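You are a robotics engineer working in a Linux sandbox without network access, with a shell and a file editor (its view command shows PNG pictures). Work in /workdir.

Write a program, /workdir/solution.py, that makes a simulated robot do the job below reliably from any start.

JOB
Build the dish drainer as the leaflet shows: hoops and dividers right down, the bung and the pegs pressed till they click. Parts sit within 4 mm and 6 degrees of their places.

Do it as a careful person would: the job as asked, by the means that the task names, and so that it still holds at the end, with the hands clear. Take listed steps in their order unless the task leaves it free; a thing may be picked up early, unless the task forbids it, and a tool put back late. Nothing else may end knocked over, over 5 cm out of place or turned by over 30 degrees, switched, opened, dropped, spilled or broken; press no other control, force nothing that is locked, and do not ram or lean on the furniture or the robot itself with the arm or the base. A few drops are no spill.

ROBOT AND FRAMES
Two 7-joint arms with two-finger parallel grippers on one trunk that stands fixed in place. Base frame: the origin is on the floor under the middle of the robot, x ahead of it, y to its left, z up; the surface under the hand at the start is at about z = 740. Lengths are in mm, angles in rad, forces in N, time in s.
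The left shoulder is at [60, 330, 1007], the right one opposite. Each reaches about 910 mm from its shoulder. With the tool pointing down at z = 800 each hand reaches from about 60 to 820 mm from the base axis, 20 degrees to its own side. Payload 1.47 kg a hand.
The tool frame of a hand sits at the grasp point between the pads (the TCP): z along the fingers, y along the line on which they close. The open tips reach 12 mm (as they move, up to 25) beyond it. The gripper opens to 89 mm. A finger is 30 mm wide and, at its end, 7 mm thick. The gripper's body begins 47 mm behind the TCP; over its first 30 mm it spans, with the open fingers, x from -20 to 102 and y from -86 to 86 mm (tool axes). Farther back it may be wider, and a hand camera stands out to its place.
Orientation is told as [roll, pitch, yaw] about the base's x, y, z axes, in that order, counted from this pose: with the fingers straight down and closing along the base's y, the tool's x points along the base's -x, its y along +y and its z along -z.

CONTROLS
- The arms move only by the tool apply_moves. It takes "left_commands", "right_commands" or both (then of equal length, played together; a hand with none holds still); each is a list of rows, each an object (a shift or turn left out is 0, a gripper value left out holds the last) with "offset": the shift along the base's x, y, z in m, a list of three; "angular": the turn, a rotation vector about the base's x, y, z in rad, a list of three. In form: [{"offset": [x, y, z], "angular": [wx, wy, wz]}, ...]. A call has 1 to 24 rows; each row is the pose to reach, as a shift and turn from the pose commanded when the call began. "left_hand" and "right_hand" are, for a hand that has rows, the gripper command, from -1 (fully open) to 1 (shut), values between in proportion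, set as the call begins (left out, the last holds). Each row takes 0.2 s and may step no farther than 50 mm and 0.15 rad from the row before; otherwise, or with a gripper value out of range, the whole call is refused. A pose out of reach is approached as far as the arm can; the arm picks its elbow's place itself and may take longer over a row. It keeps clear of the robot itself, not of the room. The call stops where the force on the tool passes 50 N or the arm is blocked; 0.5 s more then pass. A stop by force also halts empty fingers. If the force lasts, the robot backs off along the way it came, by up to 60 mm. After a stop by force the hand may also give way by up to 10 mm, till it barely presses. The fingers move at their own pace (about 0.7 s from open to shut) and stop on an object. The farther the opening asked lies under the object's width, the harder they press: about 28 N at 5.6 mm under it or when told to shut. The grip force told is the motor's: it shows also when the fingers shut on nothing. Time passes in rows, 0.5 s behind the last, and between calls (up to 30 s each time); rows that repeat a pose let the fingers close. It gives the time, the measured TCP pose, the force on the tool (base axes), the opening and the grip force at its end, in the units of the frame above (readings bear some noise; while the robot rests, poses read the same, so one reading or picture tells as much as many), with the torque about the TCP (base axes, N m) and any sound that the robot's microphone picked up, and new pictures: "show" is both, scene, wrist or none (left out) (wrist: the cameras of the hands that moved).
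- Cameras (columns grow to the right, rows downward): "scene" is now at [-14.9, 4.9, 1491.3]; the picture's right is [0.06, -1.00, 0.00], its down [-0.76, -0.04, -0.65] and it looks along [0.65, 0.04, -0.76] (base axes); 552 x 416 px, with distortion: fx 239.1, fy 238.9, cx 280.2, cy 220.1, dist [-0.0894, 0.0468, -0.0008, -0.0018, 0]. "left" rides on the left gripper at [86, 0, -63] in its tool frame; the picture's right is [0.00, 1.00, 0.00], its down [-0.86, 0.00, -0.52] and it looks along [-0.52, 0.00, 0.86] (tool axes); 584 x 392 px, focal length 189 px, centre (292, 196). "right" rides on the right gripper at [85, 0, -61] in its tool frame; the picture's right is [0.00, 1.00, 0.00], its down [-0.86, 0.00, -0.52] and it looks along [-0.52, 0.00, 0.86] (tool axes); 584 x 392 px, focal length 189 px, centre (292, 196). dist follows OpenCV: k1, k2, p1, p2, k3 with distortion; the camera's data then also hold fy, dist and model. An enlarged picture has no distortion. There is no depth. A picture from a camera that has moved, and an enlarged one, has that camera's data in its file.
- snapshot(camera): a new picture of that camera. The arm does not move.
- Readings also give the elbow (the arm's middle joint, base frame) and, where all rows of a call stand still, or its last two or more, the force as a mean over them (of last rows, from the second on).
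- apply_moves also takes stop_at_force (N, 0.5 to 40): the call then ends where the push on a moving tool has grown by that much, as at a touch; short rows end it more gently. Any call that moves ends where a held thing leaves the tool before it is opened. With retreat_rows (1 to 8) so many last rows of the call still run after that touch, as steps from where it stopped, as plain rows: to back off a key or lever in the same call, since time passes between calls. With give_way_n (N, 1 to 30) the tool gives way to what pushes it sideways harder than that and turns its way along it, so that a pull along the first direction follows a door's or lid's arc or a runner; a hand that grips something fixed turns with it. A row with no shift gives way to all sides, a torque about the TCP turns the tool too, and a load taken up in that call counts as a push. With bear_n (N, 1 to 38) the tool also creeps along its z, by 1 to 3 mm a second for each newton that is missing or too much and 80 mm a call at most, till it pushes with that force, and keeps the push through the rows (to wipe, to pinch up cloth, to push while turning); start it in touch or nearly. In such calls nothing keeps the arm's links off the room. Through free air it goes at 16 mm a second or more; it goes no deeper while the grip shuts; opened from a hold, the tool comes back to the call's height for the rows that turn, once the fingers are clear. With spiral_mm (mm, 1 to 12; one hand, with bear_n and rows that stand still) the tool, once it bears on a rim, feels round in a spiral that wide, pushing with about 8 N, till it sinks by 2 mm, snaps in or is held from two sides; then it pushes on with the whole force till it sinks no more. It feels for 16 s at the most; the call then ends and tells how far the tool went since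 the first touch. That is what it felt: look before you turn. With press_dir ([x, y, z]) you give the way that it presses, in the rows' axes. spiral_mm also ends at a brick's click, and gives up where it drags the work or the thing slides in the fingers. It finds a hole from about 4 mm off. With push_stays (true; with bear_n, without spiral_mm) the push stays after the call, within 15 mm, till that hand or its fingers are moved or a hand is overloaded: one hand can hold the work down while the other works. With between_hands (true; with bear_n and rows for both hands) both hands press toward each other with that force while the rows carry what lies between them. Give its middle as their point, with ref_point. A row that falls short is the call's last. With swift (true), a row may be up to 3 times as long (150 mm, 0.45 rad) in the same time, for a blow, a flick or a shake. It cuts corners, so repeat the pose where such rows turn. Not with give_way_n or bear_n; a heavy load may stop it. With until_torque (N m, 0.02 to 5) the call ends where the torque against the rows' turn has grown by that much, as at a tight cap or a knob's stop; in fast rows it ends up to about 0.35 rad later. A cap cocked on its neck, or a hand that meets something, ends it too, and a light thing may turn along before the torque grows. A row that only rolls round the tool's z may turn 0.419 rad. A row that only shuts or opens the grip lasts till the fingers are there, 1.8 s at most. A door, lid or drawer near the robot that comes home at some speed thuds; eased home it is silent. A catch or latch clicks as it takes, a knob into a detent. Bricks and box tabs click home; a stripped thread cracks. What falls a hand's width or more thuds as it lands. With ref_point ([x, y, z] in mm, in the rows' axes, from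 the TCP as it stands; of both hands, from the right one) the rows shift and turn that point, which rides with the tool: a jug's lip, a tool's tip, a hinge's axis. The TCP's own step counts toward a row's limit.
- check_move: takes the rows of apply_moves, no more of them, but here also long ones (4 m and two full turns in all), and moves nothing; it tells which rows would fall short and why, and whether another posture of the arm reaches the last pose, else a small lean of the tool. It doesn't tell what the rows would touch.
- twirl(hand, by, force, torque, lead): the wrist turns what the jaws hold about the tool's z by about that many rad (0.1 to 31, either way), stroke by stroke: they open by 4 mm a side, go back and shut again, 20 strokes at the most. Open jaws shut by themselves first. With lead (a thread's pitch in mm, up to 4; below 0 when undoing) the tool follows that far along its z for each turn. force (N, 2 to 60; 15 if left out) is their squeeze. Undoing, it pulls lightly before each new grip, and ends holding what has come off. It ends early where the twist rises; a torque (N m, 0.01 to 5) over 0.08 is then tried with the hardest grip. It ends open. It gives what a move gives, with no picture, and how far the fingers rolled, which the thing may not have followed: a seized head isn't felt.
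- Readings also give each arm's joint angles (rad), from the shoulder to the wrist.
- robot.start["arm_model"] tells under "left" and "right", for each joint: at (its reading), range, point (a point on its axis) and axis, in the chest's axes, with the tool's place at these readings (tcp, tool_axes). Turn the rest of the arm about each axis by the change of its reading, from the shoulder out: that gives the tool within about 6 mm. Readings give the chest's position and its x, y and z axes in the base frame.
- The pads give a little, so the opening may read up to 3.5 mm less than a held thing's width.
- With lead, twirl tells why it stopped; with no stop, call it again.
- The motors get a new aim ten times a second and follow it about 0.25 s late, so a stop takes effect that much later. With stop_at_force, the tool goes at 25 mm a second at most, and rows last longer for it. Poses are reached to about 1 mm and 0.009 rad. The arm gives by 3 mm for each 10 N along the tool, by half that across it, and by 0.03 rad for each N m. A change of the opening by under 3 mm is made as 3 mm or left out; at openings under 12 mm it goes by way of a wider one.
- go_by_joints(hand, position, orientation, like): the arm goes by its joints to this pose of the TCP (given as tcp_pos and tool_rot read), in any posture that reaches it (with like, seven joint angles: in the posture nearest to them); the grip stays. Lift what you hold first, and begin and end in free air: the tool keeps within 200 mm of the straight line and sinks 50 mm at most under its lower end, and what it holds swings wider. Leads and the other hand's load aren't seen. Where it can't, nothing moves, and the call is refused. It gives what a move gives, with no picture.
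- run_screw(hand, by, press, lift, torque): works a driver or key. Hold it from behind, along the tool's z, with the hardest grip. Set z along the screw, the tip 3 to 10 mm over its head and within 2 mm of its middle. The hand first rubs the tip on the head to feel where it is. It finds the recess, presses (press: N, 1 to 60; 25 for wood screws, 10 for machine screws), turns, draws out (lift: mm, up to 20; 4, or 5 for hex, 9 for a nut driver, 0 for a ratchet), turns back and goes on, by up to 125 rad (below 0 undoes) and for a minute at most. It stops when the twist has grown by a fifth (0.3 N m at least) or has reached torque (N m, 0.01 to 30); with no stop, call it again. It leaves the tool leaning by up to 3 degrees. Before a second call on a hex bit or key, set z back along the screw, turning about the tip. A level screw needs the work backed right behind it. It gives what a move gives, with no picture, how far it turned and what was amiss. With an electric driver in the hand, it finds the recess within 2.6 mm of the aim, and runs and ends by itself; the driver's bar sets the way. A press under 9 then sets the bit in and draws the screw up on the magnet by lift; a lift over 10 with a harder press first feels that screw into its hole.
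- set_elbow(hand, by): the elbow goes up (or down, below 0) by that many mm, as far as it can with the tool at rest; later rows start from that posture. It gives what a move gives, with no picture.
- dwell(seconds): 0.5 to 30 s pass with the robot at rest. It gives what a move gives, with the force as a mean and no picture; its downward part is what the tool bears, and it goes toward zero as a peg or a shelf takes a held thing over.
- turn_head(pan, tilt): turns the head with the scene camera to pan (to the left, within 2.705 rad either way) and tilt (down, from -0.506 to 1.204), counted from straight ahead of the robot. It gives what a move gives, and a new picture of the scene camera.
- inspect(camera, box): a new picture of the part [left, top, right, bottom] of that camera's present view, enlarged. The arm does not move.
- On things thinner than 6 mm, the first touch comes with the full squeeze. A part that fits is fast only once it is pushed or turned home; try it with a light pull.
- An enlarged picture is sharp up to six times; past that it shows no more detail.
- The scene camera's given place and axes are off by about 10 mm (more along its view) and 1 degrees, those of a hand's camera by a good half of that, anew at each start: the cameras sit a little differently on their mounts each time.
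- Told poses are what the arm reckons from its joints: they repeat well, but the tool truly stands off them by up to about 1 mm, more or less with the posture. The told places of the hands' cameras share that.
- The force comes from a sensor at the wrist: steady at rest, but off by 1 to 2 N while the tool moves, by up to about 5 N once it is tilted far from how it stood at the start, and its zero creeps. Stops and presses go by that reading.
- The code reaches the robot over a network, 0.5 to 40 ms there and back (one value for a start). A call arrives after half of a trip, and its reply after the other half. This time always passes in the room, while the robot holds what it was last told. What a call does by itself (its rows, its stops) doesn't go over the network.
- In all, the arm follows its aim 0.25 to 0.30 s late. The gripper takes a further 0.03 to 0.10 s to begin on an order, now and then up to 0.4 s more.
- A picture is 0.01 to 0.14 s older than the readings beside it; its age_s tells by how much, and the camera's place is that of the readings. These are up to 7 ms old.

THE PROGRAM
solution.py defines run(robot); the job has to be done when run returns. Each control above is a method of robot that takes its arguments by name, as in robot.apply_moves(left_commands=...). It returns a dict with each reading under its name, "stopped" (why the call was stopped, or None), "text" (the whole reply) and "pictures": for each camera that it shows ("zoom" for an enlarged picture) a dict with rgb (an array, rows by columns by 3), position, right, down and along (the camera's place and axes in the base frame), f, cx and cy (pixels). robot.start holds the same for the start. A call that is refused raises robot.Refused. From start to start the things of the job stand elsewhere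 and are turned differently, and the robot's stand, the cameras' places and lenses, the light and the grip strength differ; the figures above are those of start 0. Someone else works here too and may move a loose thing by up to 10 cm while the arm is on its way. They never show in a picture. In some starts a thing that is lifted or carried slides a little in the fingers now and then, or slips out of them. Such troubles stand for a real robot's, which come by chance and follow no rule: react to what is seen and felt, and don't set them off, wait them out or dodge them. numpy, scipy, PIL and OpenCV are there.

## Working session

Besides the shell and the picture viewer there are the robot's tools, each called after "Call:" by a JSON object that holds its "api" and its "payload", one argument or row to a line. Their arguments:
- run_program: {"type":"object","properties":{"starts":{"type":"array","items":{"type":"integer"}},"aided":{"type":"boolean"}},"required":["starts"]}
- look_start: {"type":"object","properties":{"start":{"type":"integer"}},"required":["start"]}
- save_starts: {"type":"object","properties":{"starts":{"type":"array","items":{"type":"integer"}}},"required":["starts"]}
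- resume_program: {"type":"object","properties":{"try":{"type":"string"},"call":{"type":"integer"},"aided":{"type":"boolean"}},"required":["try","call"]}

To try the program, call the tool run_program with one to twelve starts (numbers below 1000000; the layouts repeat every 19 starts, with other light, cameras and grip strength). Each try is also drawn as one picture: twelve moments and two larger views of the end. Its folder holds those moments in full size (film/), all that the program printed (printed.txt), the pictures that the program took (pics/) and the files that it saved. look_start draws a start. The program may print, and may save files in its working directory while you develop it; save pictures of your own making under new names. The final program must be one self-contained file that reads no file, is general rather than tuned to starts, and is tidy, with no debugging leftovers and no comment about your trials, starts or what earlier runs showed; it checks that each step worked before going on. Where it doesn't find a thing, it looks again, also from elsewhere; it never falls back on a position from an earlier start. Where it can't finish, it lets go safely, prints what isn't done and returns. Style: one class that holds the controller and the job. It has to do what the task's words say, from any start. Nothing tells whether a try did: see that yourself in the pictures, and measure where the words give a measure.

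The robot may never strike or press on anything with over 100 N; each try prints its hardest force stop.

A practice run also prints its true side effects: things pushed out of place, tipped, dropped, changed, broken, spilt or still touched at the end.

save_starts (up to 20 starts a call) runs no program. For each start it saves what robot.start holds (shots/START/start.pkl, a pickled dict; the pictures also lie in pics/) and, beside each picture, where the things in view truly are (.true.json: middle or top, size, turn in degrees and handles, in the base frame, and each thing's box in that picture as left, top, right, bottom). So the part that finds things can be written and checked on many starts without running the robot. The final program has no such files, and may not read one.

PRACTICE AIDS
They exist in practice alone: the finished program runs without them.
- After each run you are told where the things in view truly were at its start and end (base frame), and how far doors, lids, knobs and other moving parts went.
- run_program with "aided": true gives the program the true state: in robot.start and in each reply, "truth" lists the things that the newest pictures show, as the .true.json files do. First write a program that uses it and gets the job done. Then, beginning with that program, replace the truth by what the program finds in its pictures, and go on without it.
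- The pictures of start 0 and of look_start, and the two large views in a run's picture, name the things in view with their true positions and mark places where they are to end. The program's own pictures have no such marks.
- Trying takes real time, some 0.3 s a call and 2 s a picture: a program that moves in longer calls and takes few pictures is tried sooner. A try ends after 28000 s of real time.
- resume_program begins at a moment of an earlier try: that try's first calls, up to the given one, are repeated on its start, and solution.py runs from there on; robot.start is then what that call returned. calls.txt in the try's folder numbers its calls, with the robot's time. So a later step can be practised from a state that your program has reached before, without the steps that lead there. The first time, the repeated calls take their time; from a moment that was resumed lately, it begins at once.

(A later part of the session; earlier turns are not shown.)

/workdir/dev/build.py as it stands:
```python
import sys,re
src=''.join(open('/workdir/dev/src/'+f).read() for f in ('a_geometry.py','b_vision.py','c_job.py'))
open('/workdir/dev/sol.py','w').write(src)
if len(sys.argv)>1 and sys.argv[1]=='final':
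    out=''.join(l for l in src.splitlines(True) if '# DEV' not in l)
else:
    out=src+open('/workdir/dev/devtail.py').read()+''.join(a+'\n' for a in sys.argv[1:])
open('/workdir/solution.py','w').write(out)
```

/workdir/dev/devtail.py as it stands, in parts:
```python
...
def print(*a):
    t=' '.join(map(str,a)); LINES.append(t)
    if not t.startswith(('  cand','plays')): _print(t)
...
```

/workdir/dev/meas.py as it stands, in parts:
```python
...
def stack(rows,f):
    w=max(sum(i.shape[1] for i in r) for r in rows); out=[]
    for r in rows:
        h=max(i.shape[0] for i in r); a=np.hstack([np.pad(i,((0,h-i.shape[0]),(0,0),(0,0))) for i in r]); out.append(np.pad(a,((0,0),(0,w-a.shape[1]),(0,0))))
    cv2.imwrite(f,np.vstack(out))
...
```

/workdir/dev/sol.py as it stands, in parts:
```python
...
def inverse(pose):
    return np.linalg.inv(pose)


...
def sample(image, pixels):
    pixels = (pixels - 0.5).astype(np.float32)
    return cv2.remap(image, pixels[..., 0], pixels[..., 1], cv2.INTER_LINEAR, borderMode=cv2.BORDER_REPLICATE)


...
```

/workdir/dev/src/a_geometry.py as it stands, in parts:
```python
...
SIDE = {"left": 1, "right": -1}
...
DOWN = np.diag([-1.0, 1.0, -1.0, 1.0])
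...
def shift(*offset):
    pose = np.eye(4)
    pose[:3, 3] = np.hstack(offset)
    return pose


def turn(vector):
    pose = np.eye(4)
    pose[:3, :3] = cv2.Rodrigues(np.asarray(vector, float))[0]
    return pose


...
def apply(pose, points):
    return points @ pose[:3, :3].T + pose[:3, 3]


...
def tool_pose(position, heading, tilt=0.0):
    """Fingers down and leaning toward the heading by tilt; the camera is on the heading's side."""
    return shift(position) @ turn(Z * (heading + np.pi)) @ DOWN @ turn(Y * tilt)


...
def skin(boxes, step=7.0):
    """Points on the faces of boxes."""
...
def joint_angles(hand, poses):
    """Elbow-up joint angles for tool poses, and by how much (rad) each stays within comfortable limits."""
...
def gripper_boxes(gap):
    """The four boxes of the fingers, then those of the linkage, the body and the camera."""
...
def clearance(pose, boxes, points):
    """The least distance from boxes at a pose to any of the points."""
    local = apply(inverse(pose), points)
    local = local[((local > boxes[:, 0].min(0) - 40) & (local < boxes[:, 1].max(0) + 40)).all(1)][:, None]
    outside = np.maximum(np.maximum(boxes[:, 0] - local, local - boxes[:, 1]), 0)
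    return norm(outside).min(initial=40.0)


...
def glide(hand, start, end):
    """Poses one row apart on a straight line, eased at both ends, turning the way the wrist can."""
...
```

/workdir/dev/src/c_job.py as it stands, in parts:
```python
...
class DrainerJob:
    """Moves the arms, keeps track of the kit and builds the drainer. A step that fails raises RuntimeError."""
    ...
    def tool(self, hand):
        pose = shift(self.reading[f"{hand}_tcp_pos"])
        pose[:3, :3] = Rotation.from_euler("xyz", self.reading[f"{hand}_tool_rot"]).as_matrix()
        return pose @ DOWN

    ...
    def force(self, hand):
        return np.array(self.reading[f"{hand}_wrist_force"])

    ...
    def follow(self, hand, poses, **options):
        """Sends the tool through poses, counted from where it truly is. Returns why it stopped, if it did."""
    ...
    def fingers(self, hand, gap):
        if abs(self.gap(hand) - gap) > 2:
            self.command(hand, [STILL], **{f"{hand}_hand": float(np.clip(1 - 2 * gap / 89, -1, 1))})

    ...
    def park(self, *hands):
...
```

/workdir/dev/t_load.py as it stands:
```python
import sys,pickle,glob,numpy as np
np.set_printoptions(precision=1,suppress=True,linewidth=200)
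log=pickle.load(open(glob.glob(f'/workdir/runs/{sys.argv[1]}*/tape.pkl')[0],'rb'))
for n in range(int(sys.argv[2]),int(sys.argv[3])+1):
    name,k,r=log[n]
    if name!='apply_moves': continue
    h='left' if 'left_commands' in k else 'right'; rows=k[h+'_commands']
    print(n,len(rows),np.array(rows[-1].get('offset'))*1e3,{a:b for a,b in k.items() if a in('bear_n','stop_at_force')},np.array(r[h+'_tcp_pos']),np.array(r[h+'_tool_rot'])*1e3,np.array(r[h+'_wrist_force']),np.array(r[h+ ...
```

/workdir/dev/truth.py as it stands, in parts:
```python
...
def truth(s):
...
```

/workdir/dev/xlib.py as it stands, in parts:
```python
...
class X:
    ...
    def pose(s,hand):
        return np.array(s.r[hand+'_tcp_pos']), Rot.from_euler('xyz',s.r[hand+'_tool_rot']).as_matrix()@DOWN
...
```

View /workdir/runs/016_start40/film.png

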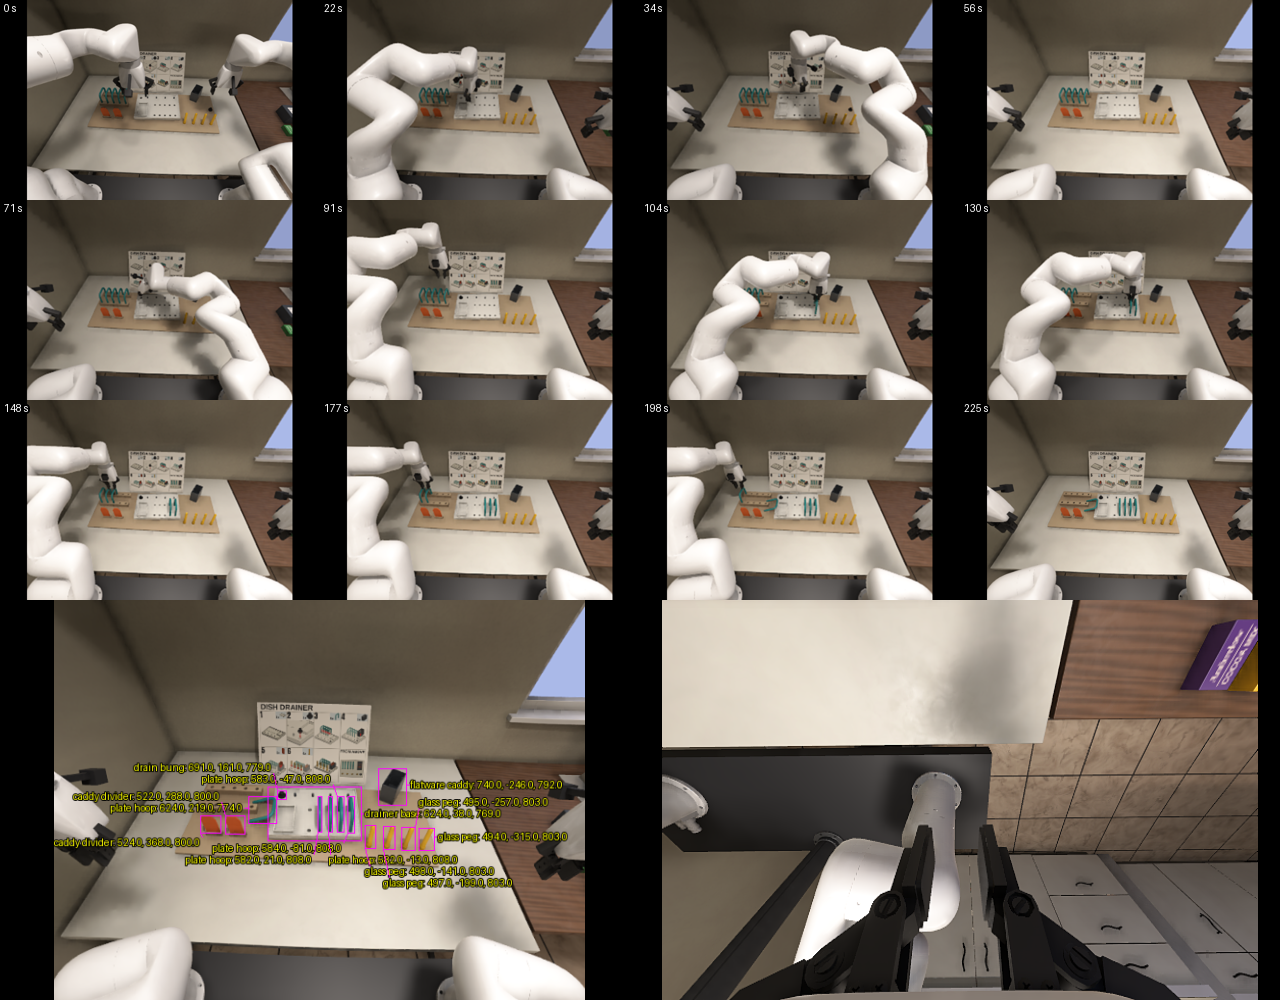

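```bash
cd /workdir/dev && cat ../runs/016_start40/printed.txt | cut -c1-300; cat truth.py; ls ../shots | head -50; cat ../shots/0/pics/*scene*.true.json | head -c 3500
```

```text
  STOP 127 stopped in row 10 (left hand): the held thing left the tool; the commanded pose is now the measured one
Setback: the left hand was stopped: stopped in row 10 (left hand): the held thing left the tool; the commanded pose is now the measured one.
Setback: the hoop slipped out of the fingers.
Setback: no loose hoop is to be seen.
Setback: no loose hoop is to be seen.
Not done: hoop, caddy, divider, divider, peg, peg, peg, peg
calls 158 real 352 cpu 23
import json,numpy as np
NM={'drainer base':'base','plate hoop':'hoop','flatware caddy':'caddy','caddy divider':'divider','glass peg':'peg','drain bung':'bung','beige kit board':'board'}
def truth(s):
    T={}
    for c in ['scene','left','right']:
        for t in json.load(open(f'/workdir/shots/{s}/pics/000_{c}.true.json'))['things']:
            if t['name'] in NM: T[(t['name'],tuple(t['centre']))]=t
    out={}
    for t in T.values(): out.setdefault(NM[t['name']],[]).append(t)
    return out
0
1
10
11
12
13
14
15
16
17
18
2
3
4
5
6
7
8
9
{"time_s": 0.0, "things": [{"name": "drainer base", "centre": [588.0, 60.0, 769.0], "size": [300.0, 220.0, 35.0], "yaw": -170.0, "tilt": 0, "foot_top_z": [752.0, 787.0], "box": [246, 194, 312, 263]}, {"name": "plate hoop", "centre": [680.0, 308.0, 802.0], "size": [12.0, 105.0, 99.0], "yaw": -90.0, "tilt": 0, "foot_top_z": [752.0, 851.0], "box": [210, 188, 218, 216]}, {"name": "plate hoop", "centre": [679.0, 351.0, 802.0], "size": [12.0, 105.0, 99.0], "yaw": -90.0, "tilt": 0, "foot_top_z": [752.0, 851.0], "box": [200, 188, 211, 216]}, {"name": "plate hoop", "centre": [679.0, 394.0, 802.0], "size": [12.0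, 105.0, 99.0], "yaw": -90.0, "tilt": 0, "foot_top_z": [752.0, 851.0], "box": [190, 188, 201, 216]}, {"name": "plate hoop", "centre": [679.0, 437.0, 802.0], "size": [12.0, 105.0, 99.0], "yaw": -90.0, "tilt": 0, "foot_top_z": [752.0, 851.0], "box": [179, 189, 191, 216]}, {"name": "plate hoop", "centre": [679.0, 480.0, 802.0], "size": [12.0, 105.0, 99.0], "yaw": -90.0, "tilt": 0, "foot_top_z": [752.0, 851.0], "box": [168, 189, 180, 216]}, {"name": "flatware caddy", "centre": [592.0, -233.0, 792.0], "size": [55.0, 105.0, 80.0], "yaw": 26.0, "tilt": 0, "foot_top_z": [752.0, 832.0], "box": [335, 206, 369, 238]}, {"name": "caddy divider", "centre": [524.0, 332.0, 800.0], "size": [47.0, 4.0, 96.0], "yaw": -90.0, "tilt": 0, "foot_top_z": [752.0, 848.0], "box": [193, 223, 210, 238]}, {"name": "caddy divider", "centre": [524.0, 412.0, 800.0], "size": [47.0, 4.0, 96.0], "yaw": -90.0, "tilt": 0, "foot_top_z": [752.0, 848.0], "box": [172, 223, 190, 238]}, {"name": "glass peg", "centre": [511.0, -98.0, 803.0], "size": [20.0, 20.0, 103.0], "yaw": -90.0, "tilt": 0, "foot_top_z": [752.0, 855.0], "box": [314, 226, 322, 247]}, {"name": "glass peg", "centre": [511.0, -156.0, 803.0], "size": [20.0, 20.0, 103.0], "yaw": -90.0, "tilt": 0, "foot_top_z": [752.0, 855.0], "box": [330, 226, 338, 247]}, {"name": "glass peg", "centre": [512.0, -214.0, 803.0], "size": [20.0, 20.0, 103.0], "yaw": -90.0, "tilt": 0, "foot_top_z": [752.0, 855.0], "box": [344, 226, 355, 246]}, {"name": "glass peg", "centre": [512.0, -272.0, 803.0], "size": [20.0, 20.0, 103.0], "yaw": -90.0, "tilt": 0, "foot_top_z": [752.0, 855.0], "box": [360, 226, 371, 246]}, {"name": "drain bung", "centre": [704.0, -247.0, 767.0], "size": [30.0, 30.0, 30.0], "yaw": 45.0, "tilt": 0, "foot_top_z": [752.0, 782.0], "box": [345, 202, 352, 210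]}, {"name": "beige kit board", "centre": [610.0, 103.0, 758.0], "size": [840.0, 330.0, 36.0], "yaw": -90.0, "tilt": 0, "foot_top_z": [740.0, 776.0], "box": [151, 196, 378, 261]}]}
```

```bash
cd /workdir/dev && cp -r src src_v016 && cat > x_hand.py <<'EOF'
def run(robot):
    job=DrainerJob(robot); job.park(*SIDE)
    # part frame at the meeting: receiver (left) from the part's top, giver (right) from its side
    def both(M,R,G,hr,hg):
        for h,P in((hr,M@R),(hg,M@G)): print(h,joint_angles(h,P)[0].round(2),joint_angles(h,P)[1].round(2))
    for name,gh,gap in(('peg',35,15),):
        R=tool_pose(Z*88,np.pi/2,0)@shift(-6*Z)
        G=tool_pose(Z*gh,np.pi/2,-np.pi/2)@shift(-15*Z)
        best=None
        for k,rv in enumerate(Rotation.random(3000,random_state=0).as_rotvec()):
          for roll in (0,np.pi/2,np.pi,-np.pi/2):
            M=shift(430,0,930)@turn(rv); RR=turn(Z*roll)@R
            if max((M@RR)[2,2],(M@G)[2,2])>-0.5: continue
            e=min(joint_angles('left',M@RR)[1][0],joint_angles('right',M@G)[1][0])
            c=clearance(RR,gripper_boxes(35),apply(G,skin(gripper_boxes(gap))))
            if c>15 and(M@RR)[1,2]<-.5 and (M@G)[1,2]>.5 and (best is None or e>best[0]): best=(e,M,RR,c)
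        e,M,R,c=best; print('ease',e,'clear',c); both(M,R,G,'left','right')
        job.fingers('left',35); job.fingers('right',gap)
        def go(h,pose):
            job.reading=robot.go_by_joints(hand=h,position=pose[:3,3].tolist(),like=joint_angles(h,pose)[0][0].tolist(),orientation=Rotation.from_matrix((pose@DOWN)[:3,:3]).as_euler('xyz').tolist())
            print(h,job.reading['stopped'],(job.tool(h)-pose)[:3,3])
        go('right',M@G); go('left',M@shift(Z*80)@R)
        for d in (40,20,10,0,-8,-14,-18,-22):
            P=M@shift(Z*d)@R
            s=job.follow('left',glide('left',job.tool('left'),P))
            c=clearance(job.tool('left'),gripper_boxes(35),apply(job.tool('right'),skin(gripper_boxes(gap),4)))
            print(d,'clear',round(c,1),s,(job.tool('left')-P)[:3,3],job.force('left'),job.force('right'))
            if s or c<2: break
        print(job.reading['text'][:600])
        robot.inspect(camera='scene',box=[180,150,400,330]); robot.snapshot(camera='left')
EOF
python3 build.py "$(cat x_hand.py)"
```

```text
(no output)
```

Call:
{"api": "run_program", "payload": {
  "starts": [0]
}}

```text
start 0: the program ran to its end; ended at 22 s after 15 calls; force stops 0; side effects: none; picture: runs/017_start0/film.png
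truly, at the start (base frame, mm): drainer base middle [588.0, 60.0, 769.0], turned -170.0 degrees; plate hoop middle [680.0, 308.0, 802.0], turned -90.0 degrees; plate hoop middle [679.0, 351.0, 802.0], turned -90.0 degrees; plate hoop middle [679.0, 394.0, 802.0], turned -90.0 degrees; plate hoop middle [679.0, 437.0, 802.0], turned -90.0 degrees; plate hoop middle [679.0, 480.0, 802.0], turned -90.0 degrees; flatware caddy middle [592.0, -233.0, 792.0], turned 26.0 degrees; caddy divider middle [524.0, 332.0, 800.0], turned -90.0 degrees; caddy divider middle [524.0, 412.0, 800.0], turned -90.0 degrees; glass peg middle [511.0, -98.0, 803.0], turned -90.0 degrees; glass peg middle [511.0, -156.0, 803.0], turned -90.0 degrees; glass peg middle [512.0, -214.0, 803.0], turned -90.0 degrees; glass peg middle [512.0, -272.0, 803.0], turned -90.0 degrees; drain bung middle [704.0, -247.0, 767.0], turned 45.0 degrees; beige kit board middle [610.0, 103.0, 758.0], turned -90.0 degrees
truly, at the end (base frame, mm): drainer base middle [588.0, 60.0, 769.0], turned -170.0 degrees; plate hoop middle [680.0, 308.0, 802.0], turned -90.0 degrees; plate hoop middle [679.0, 351.0, 802.0], turned -90.0 degrees; plate hoop middle [679.0, 394.0, 802.0], turned -90.0 degrees; plate hoop middle [679.0, 437.0, 802.0], turned -90.0 degrees; plate hoop middle [679.0, 480.0, 802.0], turned -90.0 degrees; flatware caddy middle [592.0, -233.0, 792.0], turned 26.0 degrees; caddy divider middle [524.0, 332.0, 800.0], turned -90.0 degrees; caddy divider middle [524.0, 412.0, 800.0], turned -90.0 degrees; glass peg middle [511.0, -98.0, 803.0], turned -90.0 degrees; glass peg middle [511.0, -156.0, 803.0], turned -90.0 degrees; glass peg middle [512.0, -214.0, 803.0], turned -90.0 degrees;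 glass peg middle [512.0, -272.0, 803.0], turned -90.0 degrees; drain bung middle [704.0, -247.0, 767.0], turned 45.0 degrees; beige kit board middle [610.0, 103.0, 758.0], turned -90.0 degrees
ease 0.7600503099176725 clear 20.16078763912749
left [[ 0.2  0.2 -0.   1.9  0.8  1.4 -1.6]] [1.]
right [[0.4 0.1 0.  2.1 1.  1.  1.7]] [0.8]
right None [-0.1  0.8  0.3]
left None [ 0.1 -0.6 -0.3]
40 clear 40.0 None [0.3 1.4 0.7] [ 0.   0.1 -0.2] [-0.6 -0.2  0.4]
20 clear 38.5 None [-0.4 -0.7 -0.7] [ 0.1 -0.3 -0.3] [-0.5 -0.5  0.3]
10 clear 30.0 None [-0.4  0.4  0.7] [ 0.1 -0.3 -0.1] [-0.3 -0.3  0.5]
0 clear 19.6 None [ 0.  -0.2  0. ] [ 0.1 -0.4 -0.2] [-0.7 -0.1  0.3]
-8 clear 10.8 None [ 0.2 -0.9 -0.3] [ 0.  -0.2  0. ] [-0.6 -0.2  0.5]
-14 clear 5.7 None [ 0.2  0.2 -0.2] [ 0.1  0.1 -0.1] [-0.7 -0.2  0.4]
-18 clear 1.9 None [-0.4  0.7 -0.2] [ 0.4 -0.2  0.1] [-0.3 -0.3  0.1]
time_s: 21.9
left_tcp_pos: [456.7, 52.3, 978.5]
left_tool_rot: [0.529, 0.735, 1.806]
left_wrist_force: [0.4, -0.2, 0.1]
left_wrist_torque: [0.03, 0.05, -0.06]
left_finger_gap: 34.9
left_gripper_force: 0.1
left_joint angles: [0.122, 0.161, 0.133, 1.981, 0.848, 1.363, -1.634]
left_elbow: [157.1, 311.0, 1287.9]
right_tcp_pos: [445.1, 13.2, 962.9]
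right_tool_rot: [0.505, -0.694, 1.089]
right_wrist_force: [-0.3, -0.3, 0.1]
right_wrist_torque: [0.02, -0.04, -0.05]
right_finger_gap: 14.4
right_gripper_force: 0.0
right_joint angles: [0.368, 0.068, 0.079, 2.15, 1.018, 1.007, 1.696]
right_elbow: [126.0,
```

View /workdir/runs/017_start0/film.png

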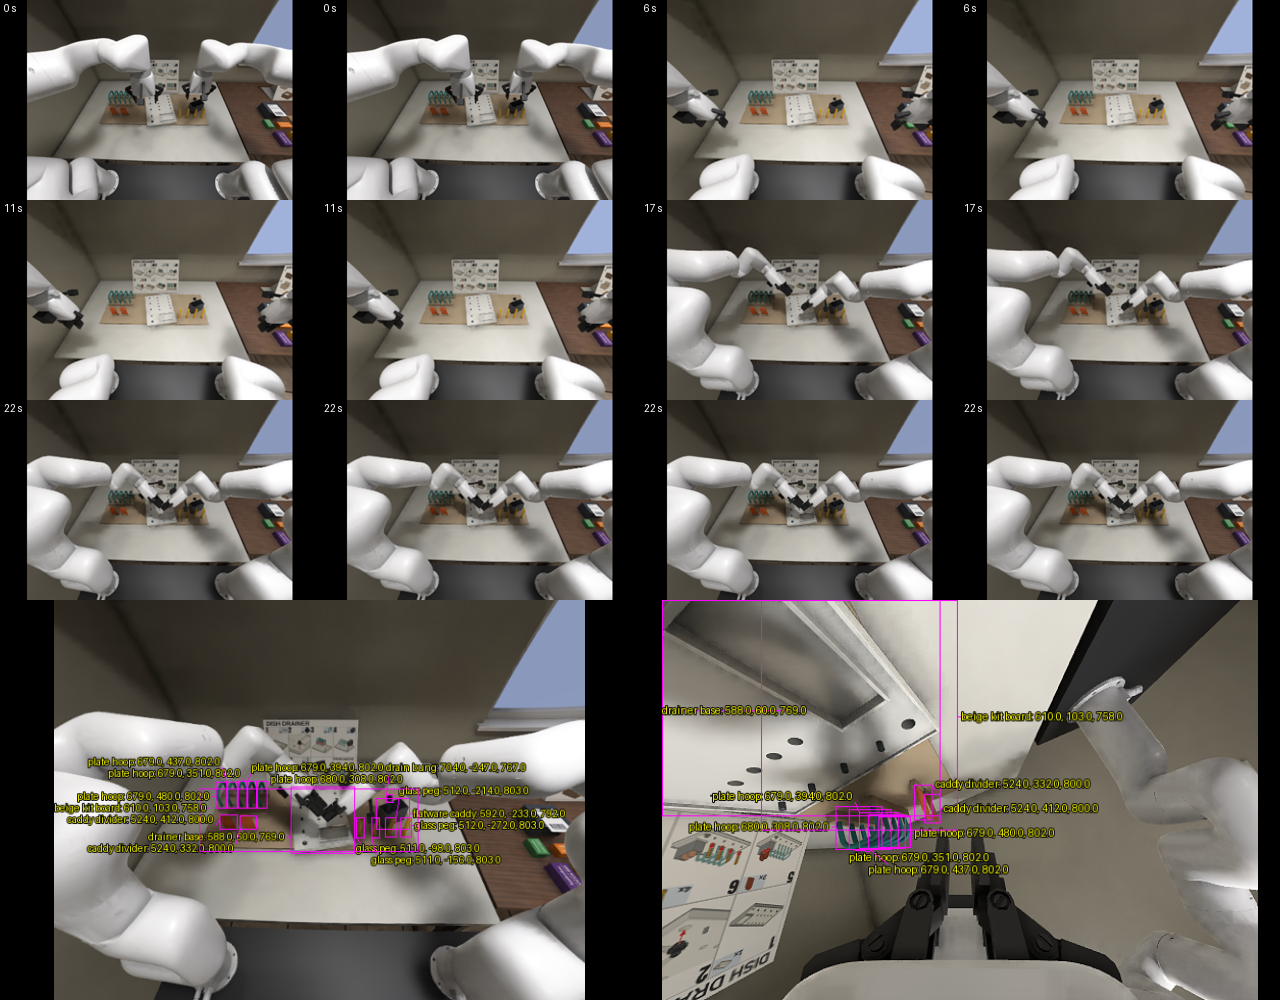

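```bash
cd /workdir/dev && python3 t_load.py 016_start46 45 80 | cut -c1-200; echo; python3 t_load.py 016_start43 309 330 | cut -c1-200
```

```text
45 1 [  1.5  -0.7 -15.1] {} [692.2  74.7 825.1] [    5.   264. -2298.] [0.1 0.2 0.5] [-0.04, 0.02, 0.0]  
46 4 [  0.    0.  -18.4] {'stop_at_force': 5.0} [692.   74.8 817.1] [    5.   262. -2298.] [-0.1  0.2  0.8] [-0.02, 0.02, 0.0] the force on the tool changed 
47 8 [0. 0. 0.] {'bear_n': 24.0} [693.5  76.4 813.3] [   10.   286. -2297.] [-2.5 -0.4 21.1] [0.02, 0.04, 0.0]  
48 8 [0. 0. 0.] {'bear_n': 2.0} [693.5  76.4 813.4] [    9.   276. -2299.] [3.5 1.8 2.4] [0.05, -0.06, 0.03]  
49 1 [0. 0. 0.] {} [693.4  76.4 813.2] [    9.   276. -2299.] [0.1 0.  0.3] [-0.02, 0.02, 0.01]  
50 1 [ 0.  0. 36.] {} [690.8  75.4 844.5] [    9.   276. -2299.] [0.  0.1 0.3] [-0.03, 0.0, 0.01]  
53 1 [0. 0. 0.] {} [691.9  75.2 845.9] [    2.   271. -2300.] [0.  0.  0.1] [-0.02, -0.01, 0.0]  
54 3 [ 0.5  1.  -1.1] {} [691.8  76.2 845.4] [    9.   260. -2353.] [0.  0.1 0.1] [-0.02, 0.0, -0.01]  
55 7 [  0.6  -0.  -30.6] {'stop_at_force': 5.0} [692.4  76.6 824.6] [   -5.   262. -2356.] [ 0.  -0.4  0.8] [-0.02, 0.01, 0.01] the force on the tool changed 
56 8 [0. 0. 0.] {'bear_n': 24.0} [693.8  77.4 824.3] [    2.   291. -2356.] [-2.5 -1.7 22.3] [-0.05, 0.01, -0.07]  
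57 8 [0. 0. 0.] {'bear_n': 31.0} [693.9  77.2 823.8] [    5.   303. -2358.] [-2.8 -1.5 30.8] [-0.05, -0.01, -0.1]  
58 8 [0. 0. 0.] {'bear_n': 38.0} [693.9  76.6 823.9] [    5.   312. -2356.] [-2.4 -1.2  2.7] [-0.03, 0.08, 0.0] the arm was blocked; the comm 
59 2 [ 0.  0. -5.] {'stop_at_force': 40.0} [693.9  76.9 823.9] [    7.   316. -2356.] [-6.  -3.3  8.4] [-0.11, 0.15, -0.01]  
60 2 [ 0.  0. -5.] {'stop_at_force': 38.6} [694.1  77.4 824.1] [    7.   318. -2358.] [-9.5 -5.5 14. ] [-0.16, 0.2, -0.04]  
61 2 [ 0.  0. -5.] {'stop_at_force': 33.0} [695.8  78.6 824.6] [    9.   330. -2358.] [-6.5 -3.5 17.3] [-0.09, 0.11, -0.05]  
62 8 [0. 0. 0.] {'bear_n': 2.0} [692.6  75.9 824.6] [    7.   317. -2356.] [-0.2  0.9  2.4] [0.01, 0.0, 0.01]  
63 1 [ 0.  0. 25.] {} [692.4  75.1 847. ] [    7.   316. -2356.] [0.  0.  0.1] [-0.01, 0.0, 0.0]  
64 1 [0. 0. 0.] {} [692.2  75.2 847.9] [    7.   316. -2356.] [0.1 0.1 0. ] [-0.02, 0.01, 0.0]  
67 1 [0. 0. 0.] {} [692.2  75.2 848. ] [    7.   316. -2356.] [ 0.1  0.  -0.1] [0.0, 0.01, 0.01]  
68 7 [ 1.6  3.8 -1.9] {} [694.   79.1 846.4] [   -2.   264. -2620.] [0.2 0.1 0.1] [-0.02, 0.02, 0.0]  
69 7 [ -0.2  -0.1 -30.3] {'stop_at_force': 5.0} [693.5  79.2 825.9] [   -2.   264. -2618.] [-0.5 -0.5  1. ] [-0.02, -0.01, 0.0] the force on the tool changed 
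70 8 [0. 0. 0.] {'bear_n': 24.0} [697.7  83.  826. ] [    0.   291. -2620.] [-1.2 -0.4 23. ] [-0.05, -0.04, -0.02]  
71 8 [0. 0. 0.] {'bear_n': 31.0} [697.6  82.7 825.9] [   -2.   305. -2620.] [-1.8 -0.7 30.7] [-0.03, -0.06, -0.03]  
72 8 [0. 0. 0.] {'bear_n': 38.0} [698.   82.7 826.3] [   -2.   319. -2620.] [-0.7 -0.3  2.7] [-0.03, 0.03, 0.0] the arm was blocked; the comm 
73 2 [ 0.  0. -5.] {'stop_at_force': 40.0} [698.6  83.7 826.8] [   -2.   325. -2620.] [-2.1 -1.2  7.5] [-0.03, 0.04, 0.0]  
74 2 [ 0.  0. -5.] {'stop_at_force': 39.5} [699.3  83.8 826.9] [   -2.   332. -2620.] [-2.9 -1.4 11.7] [-0.02, 0.03, -0.01]  
75 2 [ 0.  0. -5.] {'stop_at_force': 35.3} [700.8  85.  827.1] [   -3.   338. -2620.] [-3.6 -2.  17.3] [-0.05, 0.05, -0.02]  
76 8 [0. 0. 0.] {'bear_n': 2.0} [697.2  82.1 826.2] [   -2.   319. -2620.] [-0.2 -0.2  2.4] [0.0, 0.03, 0.01]  
77 1 [ 0.  0. 25.] {} [697.  82. 851.] [   -2.   321. -2620.] [0.  0.  0.2] [-0.01, -0.01, 0.01]  
78 1 [0. 0. 0.] {} [697.3  82.  850.1] [   -2.   321. -2620.] [0.1 0.1 0. ] [-0.02, 0.0, 0.0]  

309 1 [  0.3   0.  -23. ] {} [688.4 -11.6 886.3] [   -2.   136. -2501.] [ 0.3 -0.1  0.1] [-0.01, 0.05, -0.01]  
310 5 [  0.    0.  -20.3] {'stop_at_force': 5.0} [688.8 -11.4 876.7] [   -1.   138. -2501.] [ 1.1  0.4 -0.3] [0.04, 0.01, -0.01] the force on the tool changed 
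311 8 [0. 0. 0.] {'bear_n': 24.0} [692.   -9.7 872.5] [   -7.   134. -2501.] [-0.8 -0.2 22.4] [-0.02, 0.27, 0.0]  
312 8 [0. 0. 0.] {'bear_n': 2.0} [689.  -11.3 872.4] [   -3.   147. -2501.] [0.8 0.5 3.6] [0.03, 0.06, 0.0]  
313 1 [0. 0. 0.] {} [688.7 -11.8 870.5] [   -3.   147. -2501.] [0.5 0.  0.3] [-0.03, 0.09, 0.0]  
314 4 [ 0.  0. 52.] {} [688.4 -11.8 921.5] [   -3.   147. -2501.] [ 0.4 -0.1  0. ] [0.0, 0.06, -0.01]  
317 1 [0. 0. 0.] {} [688.3 -11.6 922.3] [   -3.   147. -2501.] [ 0.3 -0.2  0.1] [0.0, 0.05, -0.02]  
318 6 [-1.5 -1.   6.1] {} [686.3 -12.5 927.9] [    4.   141. -2623.] [ 0.4 -0.1  0.3] [0.0, 0.07, -0.01]  
319 6 [  0.5  -0.1 -29.5] {'stop_at_force': 5.0} [687.6 -12.7 906.1] [   -2.   136. -2615.] [0.5 0.3 1. ] [-0.02, 0.07, -0.01] the force on the tool changed 
320 8 [0. 0. 0.] {'bear_n': 24.0} [691.7 -10.2 905.2] [    0.   169. -2614.] [ 0.4 -0.1 22.8] [0.04, 0.04, 0.0]  
321 8 [0. 0. 0.] {'bear_n': 31.0} [693.2  -9.2 905. ] [    0.   180. -2615.] [ 0.2  0.  30.5] [0.03, 0.05, 0.0]  
322 8 [0. 0. 0.] {'bear_n': 38.0} [694.8  -8.1 904.7] [    2.   188. -2613.] [-1.5 -0.9  2.7] [-0.01, 0.12, 0.0] the arm was blocked; the comm 
323 2 [ 0.  0. -5.] {'stop_at_force': 40.0} [695.2  -7.9 904.4] [    2.   194. -2613.] [-2.8 -1.7  7.6] [-0.01, 0.13, 0.0]  
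324 2 [ 0.  0. -5.] {'stop_at_force': 39.4} [695.2  -7.7 904.3] [    2.   196. -2613.] [-5.8 -3.1 13. ] [-0.06, 0.21, 0.01]  
325 2 [ 0.  0. -5.] {'stop_at_force': 34.0} [695.3  -7.2 904.3] [    1.   199. -2613.] [-9.1 -4.9 18.7] [-0.06, 0.3, 0.02]  
326 8 [0. 0. 0.] {'bear_n': 2.0} [693.1  -9.  904.6] [    2.   190. -2614.] [ 0.  -0.4  2.4] [-0.01, 0.11, -0.01]  
327 1 [ 0.  0. 25.] {} [692.6  -9.  928.5] [    2.   186. -2612.] [ 0.5 -0.3  0.8] [0.03, 0.08, 0.0]  
328 1 [0. 0. 0.] {} [692.7  -9.1 928.7] [    2.   187. -2615.] [ 0.4 -0.2  0.2] [0.01, 0.07, 0.01]  
```

```bash
cd /workdir/dev && cat t_from.py t_stage.py t_sec.py t_survey.py t_click.py; grep -n "RESUME" *.py | head
```

```text
# replay a tape from a saved state: t_from.py RUN N kind
exec(open('/workdir/dev/replay.py').read().split("if __name__")[0])
j=job_at(sys.argv[1],int(sys.argv[2]))
try:
    for k in sys.argv[3:]: j.mount(k)
except (End,RuntimeError) as e: print(e)
src=open('/workdir/dev/t_sec.py').read().split('try:\n    for k')[0]; exec(src)
ims=[]; old=adjust
def adjust(S,F,slack):
    if S[0].part.kind==sys.argv[3]:
        print(round(slack*5,1),middle_of(S[0].part),[f'{agreeing(s)}/{len(s.edges)}/{s.shown}' for s in S][:4],[f.moved[:3] for f in F[1:]]); ims.append(overlay(S))
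    old(S,F,slack)
try: j.mount(sys.argv[3])
except (End,RuntimeError) as e: print(e)
cv2.imwrite('/tmp/m.png',np.vstack([ims[int(k)] for k in sys.argv[4:]]))
# re-run the fits of a run with the present code; moves are taken from the tape regardless
exec(open('/workdir/dev/replay.py').read().split("if __name__")[0])
class Loose(Tape):
    def __getattr__(s,name):
        def call(**k):
            if s.n+1>=len(s.log): raise End('end')
            if name=='inspect': s.n+=1; return s.unpack(s.log[s.n][2])
            if s.log[s.n+1][0]!='inspect': s.n+=1
            m=s.n
            while s.log[m][0]=='inspect': m-=1
            return dict(s.unpack(s.log[m][2]),stopped=None)
        return call
def ins(self,seat): self.aim(seat); self.clicked=True
j=job_at(sys.argv[1],int(sys.argv[2])); j.robot.__class__=Loose; j.robot.job=j; j.clicked=False
look=DrainerJob.look
def look2(self,camera,*a):
    s=self.robot
    while s.n+1<len(s.log) and s.log[s.n+1][0]!='inspect': s.n+=1; self.reading=s.unpack(s.log[s.n][2])
    if s.n+1>=len(s.log): raise End('end')
    if self.held: self.held.part.pose=self.tool(self.held.hand)@self.held.in_hand
    return look(self,camera,*a)
DrainerJob.look=look2; DrainerJob.insert=ins; DrainerJob.check_held=lambda s:None
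try:
    for k in sys.argv[3:]: j.mount(k)
except (End,RuntimeError) as e: print(e)
import sys,time,pickle,glob
sys.path.insert(0,'/workdir/dev')
exec(open('/workdir/solution.py').read())
print=_print if '-v' in sys.argv else print
from pano import panos
from truth import truth
import xlib
for h in SIDE:
    for k in range(3):
        T=tool_pose((600,100*k,850),0.9*k-.3,0.3*k); q,e=joint_angles(h,T); t,R=xlib.fk(h,q[0])[:2]
        if e[0]: assert norm(t-T[:3,3])<1 and abs(R-T[:3,:3]).max()<0.01,(h,k,t,q)
for s,p in panos().items():
    if len(sys.argv)>1 and sys.argv[1]!='-v' and str(s) not in sys.argv: continue
    L=pickle.load(open(glob.glob(f'/workdir/runs/00[89]_start{s}')[0]+'/log.pkl','rb'))
    job=DrainerJob(Item(start=dict(L[0]['r'],pictures={}))); job.park=lambda *a:0; job.overview=lambda:job.view_of('scene',p)
    t0=time.time(); job.find_base(job.overview()); t1=time.time()
    T=truth(s%19); b=T['base'][0]
    d=shift(b['centre'][:2],774)@turn(Z*np.radians(b['yaw']))@inverse(job.base.pose)
    job.survey(); t2=time.time()
    err=[(q.kind[0],round(float(min(norm(apply(d,middle_of(q))-t['centre']) for t in T[q.kind])))) for q in job.loose]
    _print(s,'base',job.base.pose[:2,3]-b['centre'][:2],round(np.degrees(turn_between(np.eye(4),d))[2],1),f'{t1-t0:.1f}s {t2-t1:.1f}s',len(err),' '.join(f'{a}{b}' for a,b in err))
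import sys,re,glob
for f in sorted(glob.glob('/workdir/runs/'+sys.argv[1]+'*/trace.txt')):
    out=[];kind=None
    for l in open(f):
        w=l.split()
        if len(w)>3 and w[2]=='plan':
            kind=w[3]
            if kind in('bung','peg'): out.append(f'\n  {w[0]} {kind} {w[4][0]}{w[6]} q4={w[11][:-1]}')
        elif kind in('bung','peg') and len(w)>3 and w[2]=='press':
            F=[float(x) for x in re.search(r'F \[(.*?)\]',l).group(1).split()]
            if F[2]>6 or 'snap' in l: out.append(f'{"T" if "gap 0" in l else ""}{F[2]:.0f}({F[0]:.0f},{F[1]:.0f}){"*" if "snap" in l else ""}')
        elif kind in('bung','peg') and len(w)>3 and w[2]=='down': out.append('h'+w[4])
        elif kind in('bung','peg') and len(w)>3 and w[2]=='check': out.append('chk'+re.sub(' +',' ',l.split('miss')[1].strip()))
    print(f.split('/')[-2],' '.join(out)[:1100])
devtail.py:6:RESUME=None; STOP_AFTER=None
devtail.py:67:        if RESUME:
devtail.py:68:            job=DrainerJob.__new__(DrainerJob); job.__dict__.update(pickle.loads(RESUME[0])); job.robot=tap
devtail.py:70:            job.reading=tap.dwell(seconds=0.5); RESUME[1](job)
```

```bash
cd /workdir/dev && for k in bung hoop caddy divider peg; do echo -n "$k: "; for f in ../runs/01[56]*/trace.txt; do awk -v k=$k '$3=="plan"{kind=$4; if(kind==k) printf "| "} kind==k && $3=="down"{printf "%s ", $5}' $f; done; echo; done
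```

```text
bung: | 6.6 -0.0 | 9.2 0.3 | 8.4 5.6 | 7.5 4.2 | 7.1 -0.2 | | 8.7 -0.3 | 6.5 1.2 | 6.9 0.3 | 6.1 -0.0 | 7.9 4.3 
hoop: | 0.1 -0.1 | -0.2 -0.2 | -0.3 0.2 | 14.7 -0.2 | -0.2 -0.6 | -0.8 -0.8 | -0.7 -0.4 | -0.8 -0.4 | -0.7 -0.9 | 14.1 -0.6 | 0.3 0.9 | -0.1 0.2 | -0.0 -0.0 | -0.6 -0.1 | -0.8 -0.0 | -0.8 -0.4 | -0.3 -0.5 | -0.5 -0.9 | 13.4 -0.9 | -0.6 -0.4 | -0.7 -0.1 | -0.7 -0.2 | 2.4 1.8 | | 0.7 0.0 | 2.0 0.8 | -0.2 -0.8 | -0.8 -0.0 | 14.6 -0.4 | -0.7 -0.5 | -0.6 -0.6 | -0.6 -0.7 | 13.8 -0.2 | -0.4 -0.1 | -0.1 -0.1 | -0.6 0.2 | 13.8 -0.1 | -0.5 -0.1 | 21.1 19.4 18.8 0.2 | 17.5 17.1 18.6 0.4 | -0.6 -0.8 | -0.5 -0.9 | -0.7 -1.3 
caddy: | -0.2 0.6 | | -0.2 0.4 | 0.3 0.6 | -0.7 0.2 | -0.0 1.2 | -0.4 1.2 
divider: | 0.2 0.2 | -0.2 -0.2 | 0.5 0.6 | 3.8 3.7 3.4 3.2 75.4 74.4 74.1 73.5 73.5 72.9 72.8 72.6 73.1 72.8 72.7 72.2 72.3 72.0 | | 68.4 67.9 68.2 67.0 67.7 66.7 67.2 65.6 74.6 74.2 0.3 0.2 | 0.8 0.6 | 1.1 0.9 | -0.1 -0.4 | -1.3 -1.5 | -0.3 -0.1 | 0.4 0.3 
peg: | 9.3 -9.3 | 5.7 0.2 | 9.6 -0.1 | 7.5 -0.1 | 5.3 -0.6 | 8.4 3.8 | 8.2 3.9 | 5.7 -0.1 | 5.7 -0.1 | 11.0 -0.5 | 6.5 3.9 | 5.1 0.3 | 5.6 0.2 | 11.6 -0.5 | 5.4 -0.5 | 6.3 0.0 
```

```bash
cd /workdir/dev && cat > t_table.py <<'EOF'
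import pickle,sys
exec(open('/workdir/dev/sol.py').read())
from truth import truth
ims=[]
for s in range(19):
    T=truth(s); b=T['board'][0]; st=pickle.load(open(f'/workdir/shots/{s}/start.pkl','rb')); p=st['pictures']['scene']
    hoops=np.array([h['centre'] for h in T['hoop']]).mean(0)
    kit=shift(b['centre'][:2],740)@turn(Z*np.radians(b['yaw']+90))
    print(s,b['centre'][:2],b['yaw'],b['size'],apply(inverse(kit),hoops).round(),apply(inverse(kit),np.array(T['base'][0]['centre'])).round())
    if s in(0,3,6,8,13,17):
        R=np.c_[p['right'],p['down'],p['along']]
        gx,gy=np.meshgrid(np.arange(500,-500,-2.5),np.arange(750,-750,-2.5),indexing='ij')
        P=apply(kit,np.stack([gx,gy,0*gx],-1)).reshape(-1,3)
        L=(P-p['position'])@R
        uv=cv2.projectPoints(L,np.zeros(3),np.zeros(3),np.array([[p['f'],0,p['cx']],[0,p.get('fy',p['f']),p['cy']],[0,0,1]]),np.array(p.get('dist',[0]*5),float))[0].reshape(*gx.shape,2)
        im=sample(p['rgb'],uv)[...,::-1].copy()
        for k in range(0,600,40): im[:,k+20:k+21:]//=2
        for k in range(0,400,40): im[k:k+1]//=2
        ims.append(im)
cv2.imwrite('/tmp/m.png',np.vstack([np.hstack(ims[k:k+2]) for k in (0,2,4)]))
EOF
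python3 t_table.py
```

```text
0 [610.0, 103.0] -90.0 [840.0, 330.0, 36.0] [ 69. 291.  62.] [-22. -43.  29.]
1 [689.0, 78.0] -89.0 [840.0, 330.0, 36.0] [ 72. 291.  62.] [-10.   0.  29.]
2 [602.0, 56.0] -91.0 [840.0, 330.0, 36.0] [ 71. 291.  62.] [ 22. -18.  29.]
3 [581.0, 40.0] -86.0 [840.0, 330.0, 36.0] [ 70. 291.  62.] [-10.  -0.  29.]
4 [587.0, 16.0] -91.0 [840.0, 330.0, 36.0] [ 68. 291.  62.] [-10.  -0.  29.]
5 [588.0, 43.0] -90.0 [840.0, 330.0, 36.0] [ 71. 291.  62.] [40. 10. 29.]
6 [660.0, 105.0] -90.0 [840.0, 330.0, 36.0] [ 70. 291.  62.] [-10.   0.  29.]
7 [683.0, -10.0] -92.0 [840.0, 330.0, 36.0] [ 70. 291.  62.] [-10.   1.  29.]
8 [598.0, -27.0] -91.0 [840.0, 330.0, 36.0] [ 70. 290.  62.] [ 33. -18.  29.]
9 [585.0, 49.0] -91.0 [840.0, 330.0, 36.0] [ 70. 290.  62.] [-10.  -0.  29.]
10 [598.0, 105.0] -90.0 [840.0, 330.0, 36.0] [ 70. 291.  62.] [-10.   0.  29.]Traceback (most recent call last):
  File "/workdir/dev/t_table.py", line 6, in <module>
    T=truth(s); b=T['board'][0]; st=pickle.load(open(f'/workdir/shots/{s}/start.pkl','rb')); p=st['pictures']['scene']
                  ~^^^^^^^^^
KeyError: 'board'
```

View /tmp/m.png

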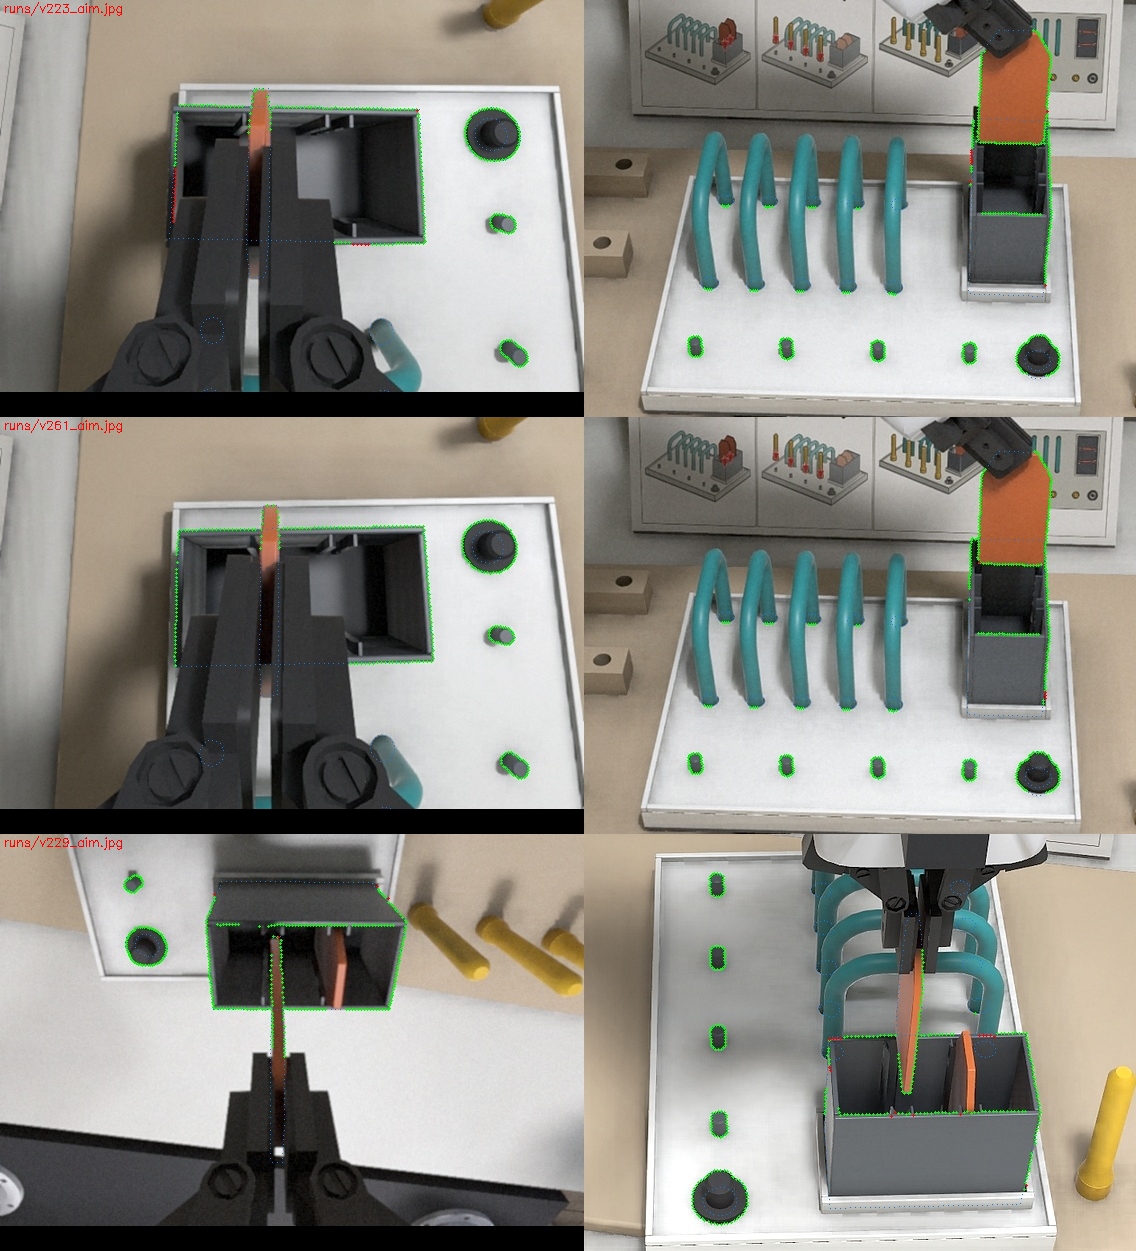

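```bash
cd /workdir/dev && sed -i "s/if t\['name'\] in NM: T/if t['name'].endswith('kit board'): t['name']='beige kit board'\n            if t['name'] in NM: T/" truth.py && python3 t_table.py | tail -8
```

```text
3 [581.0, 40.0] -86.0 [840.0, 330.0, 36.0] [ 70. 291.  62.] [-10.  -0.  29.]
4 [587.0, 16.0] -91.0 [840.0, 330.0, 36.0] [ 68. 291.  62.] [-10.  -0.  29.]
5 [588.0, 43.0] -90.0 [840.0, 330.0, 36.0] [ 71. 291.  62.] [40. 10. 29.]
6 [660.0, 105.0] -90.0 [840.0, 330.0, 36.0] [ 70. 291.  62.] [-10.   0.  29.]
7 [683.0, -10.0] -92.0 [840.0, 330.0, 36.0] [ 70. 291.  62.] [-10.   1.  29.]
8 [598.0, -27.0] -91.0 [840.0, 330.0, 36.0] [ 70. 290.  62.] [ 33. -18.  29.]
9 [585.0, 49.0] -91.0 [840.0, 330.0, 36.0] [ 70. 290.  62.] [-10.  -0.  29.]
10 [598.0, 105.0] -90.0 [840.0, 330.0, 36.0] [ 70. 291.  62.] [-10.   0.  29.]Traceback (most recent call last):
  File "/workdir/dev/t_table.py", line 6, in <module>
    T=truth(s); b=T['board'][0]; st=pickle.load(open(f'/workdir/shots/{s}/start.pkl','rb')); p=st['pictures']['scene']
                  ~^^^^^^^^^
KeyError: 'board'
```

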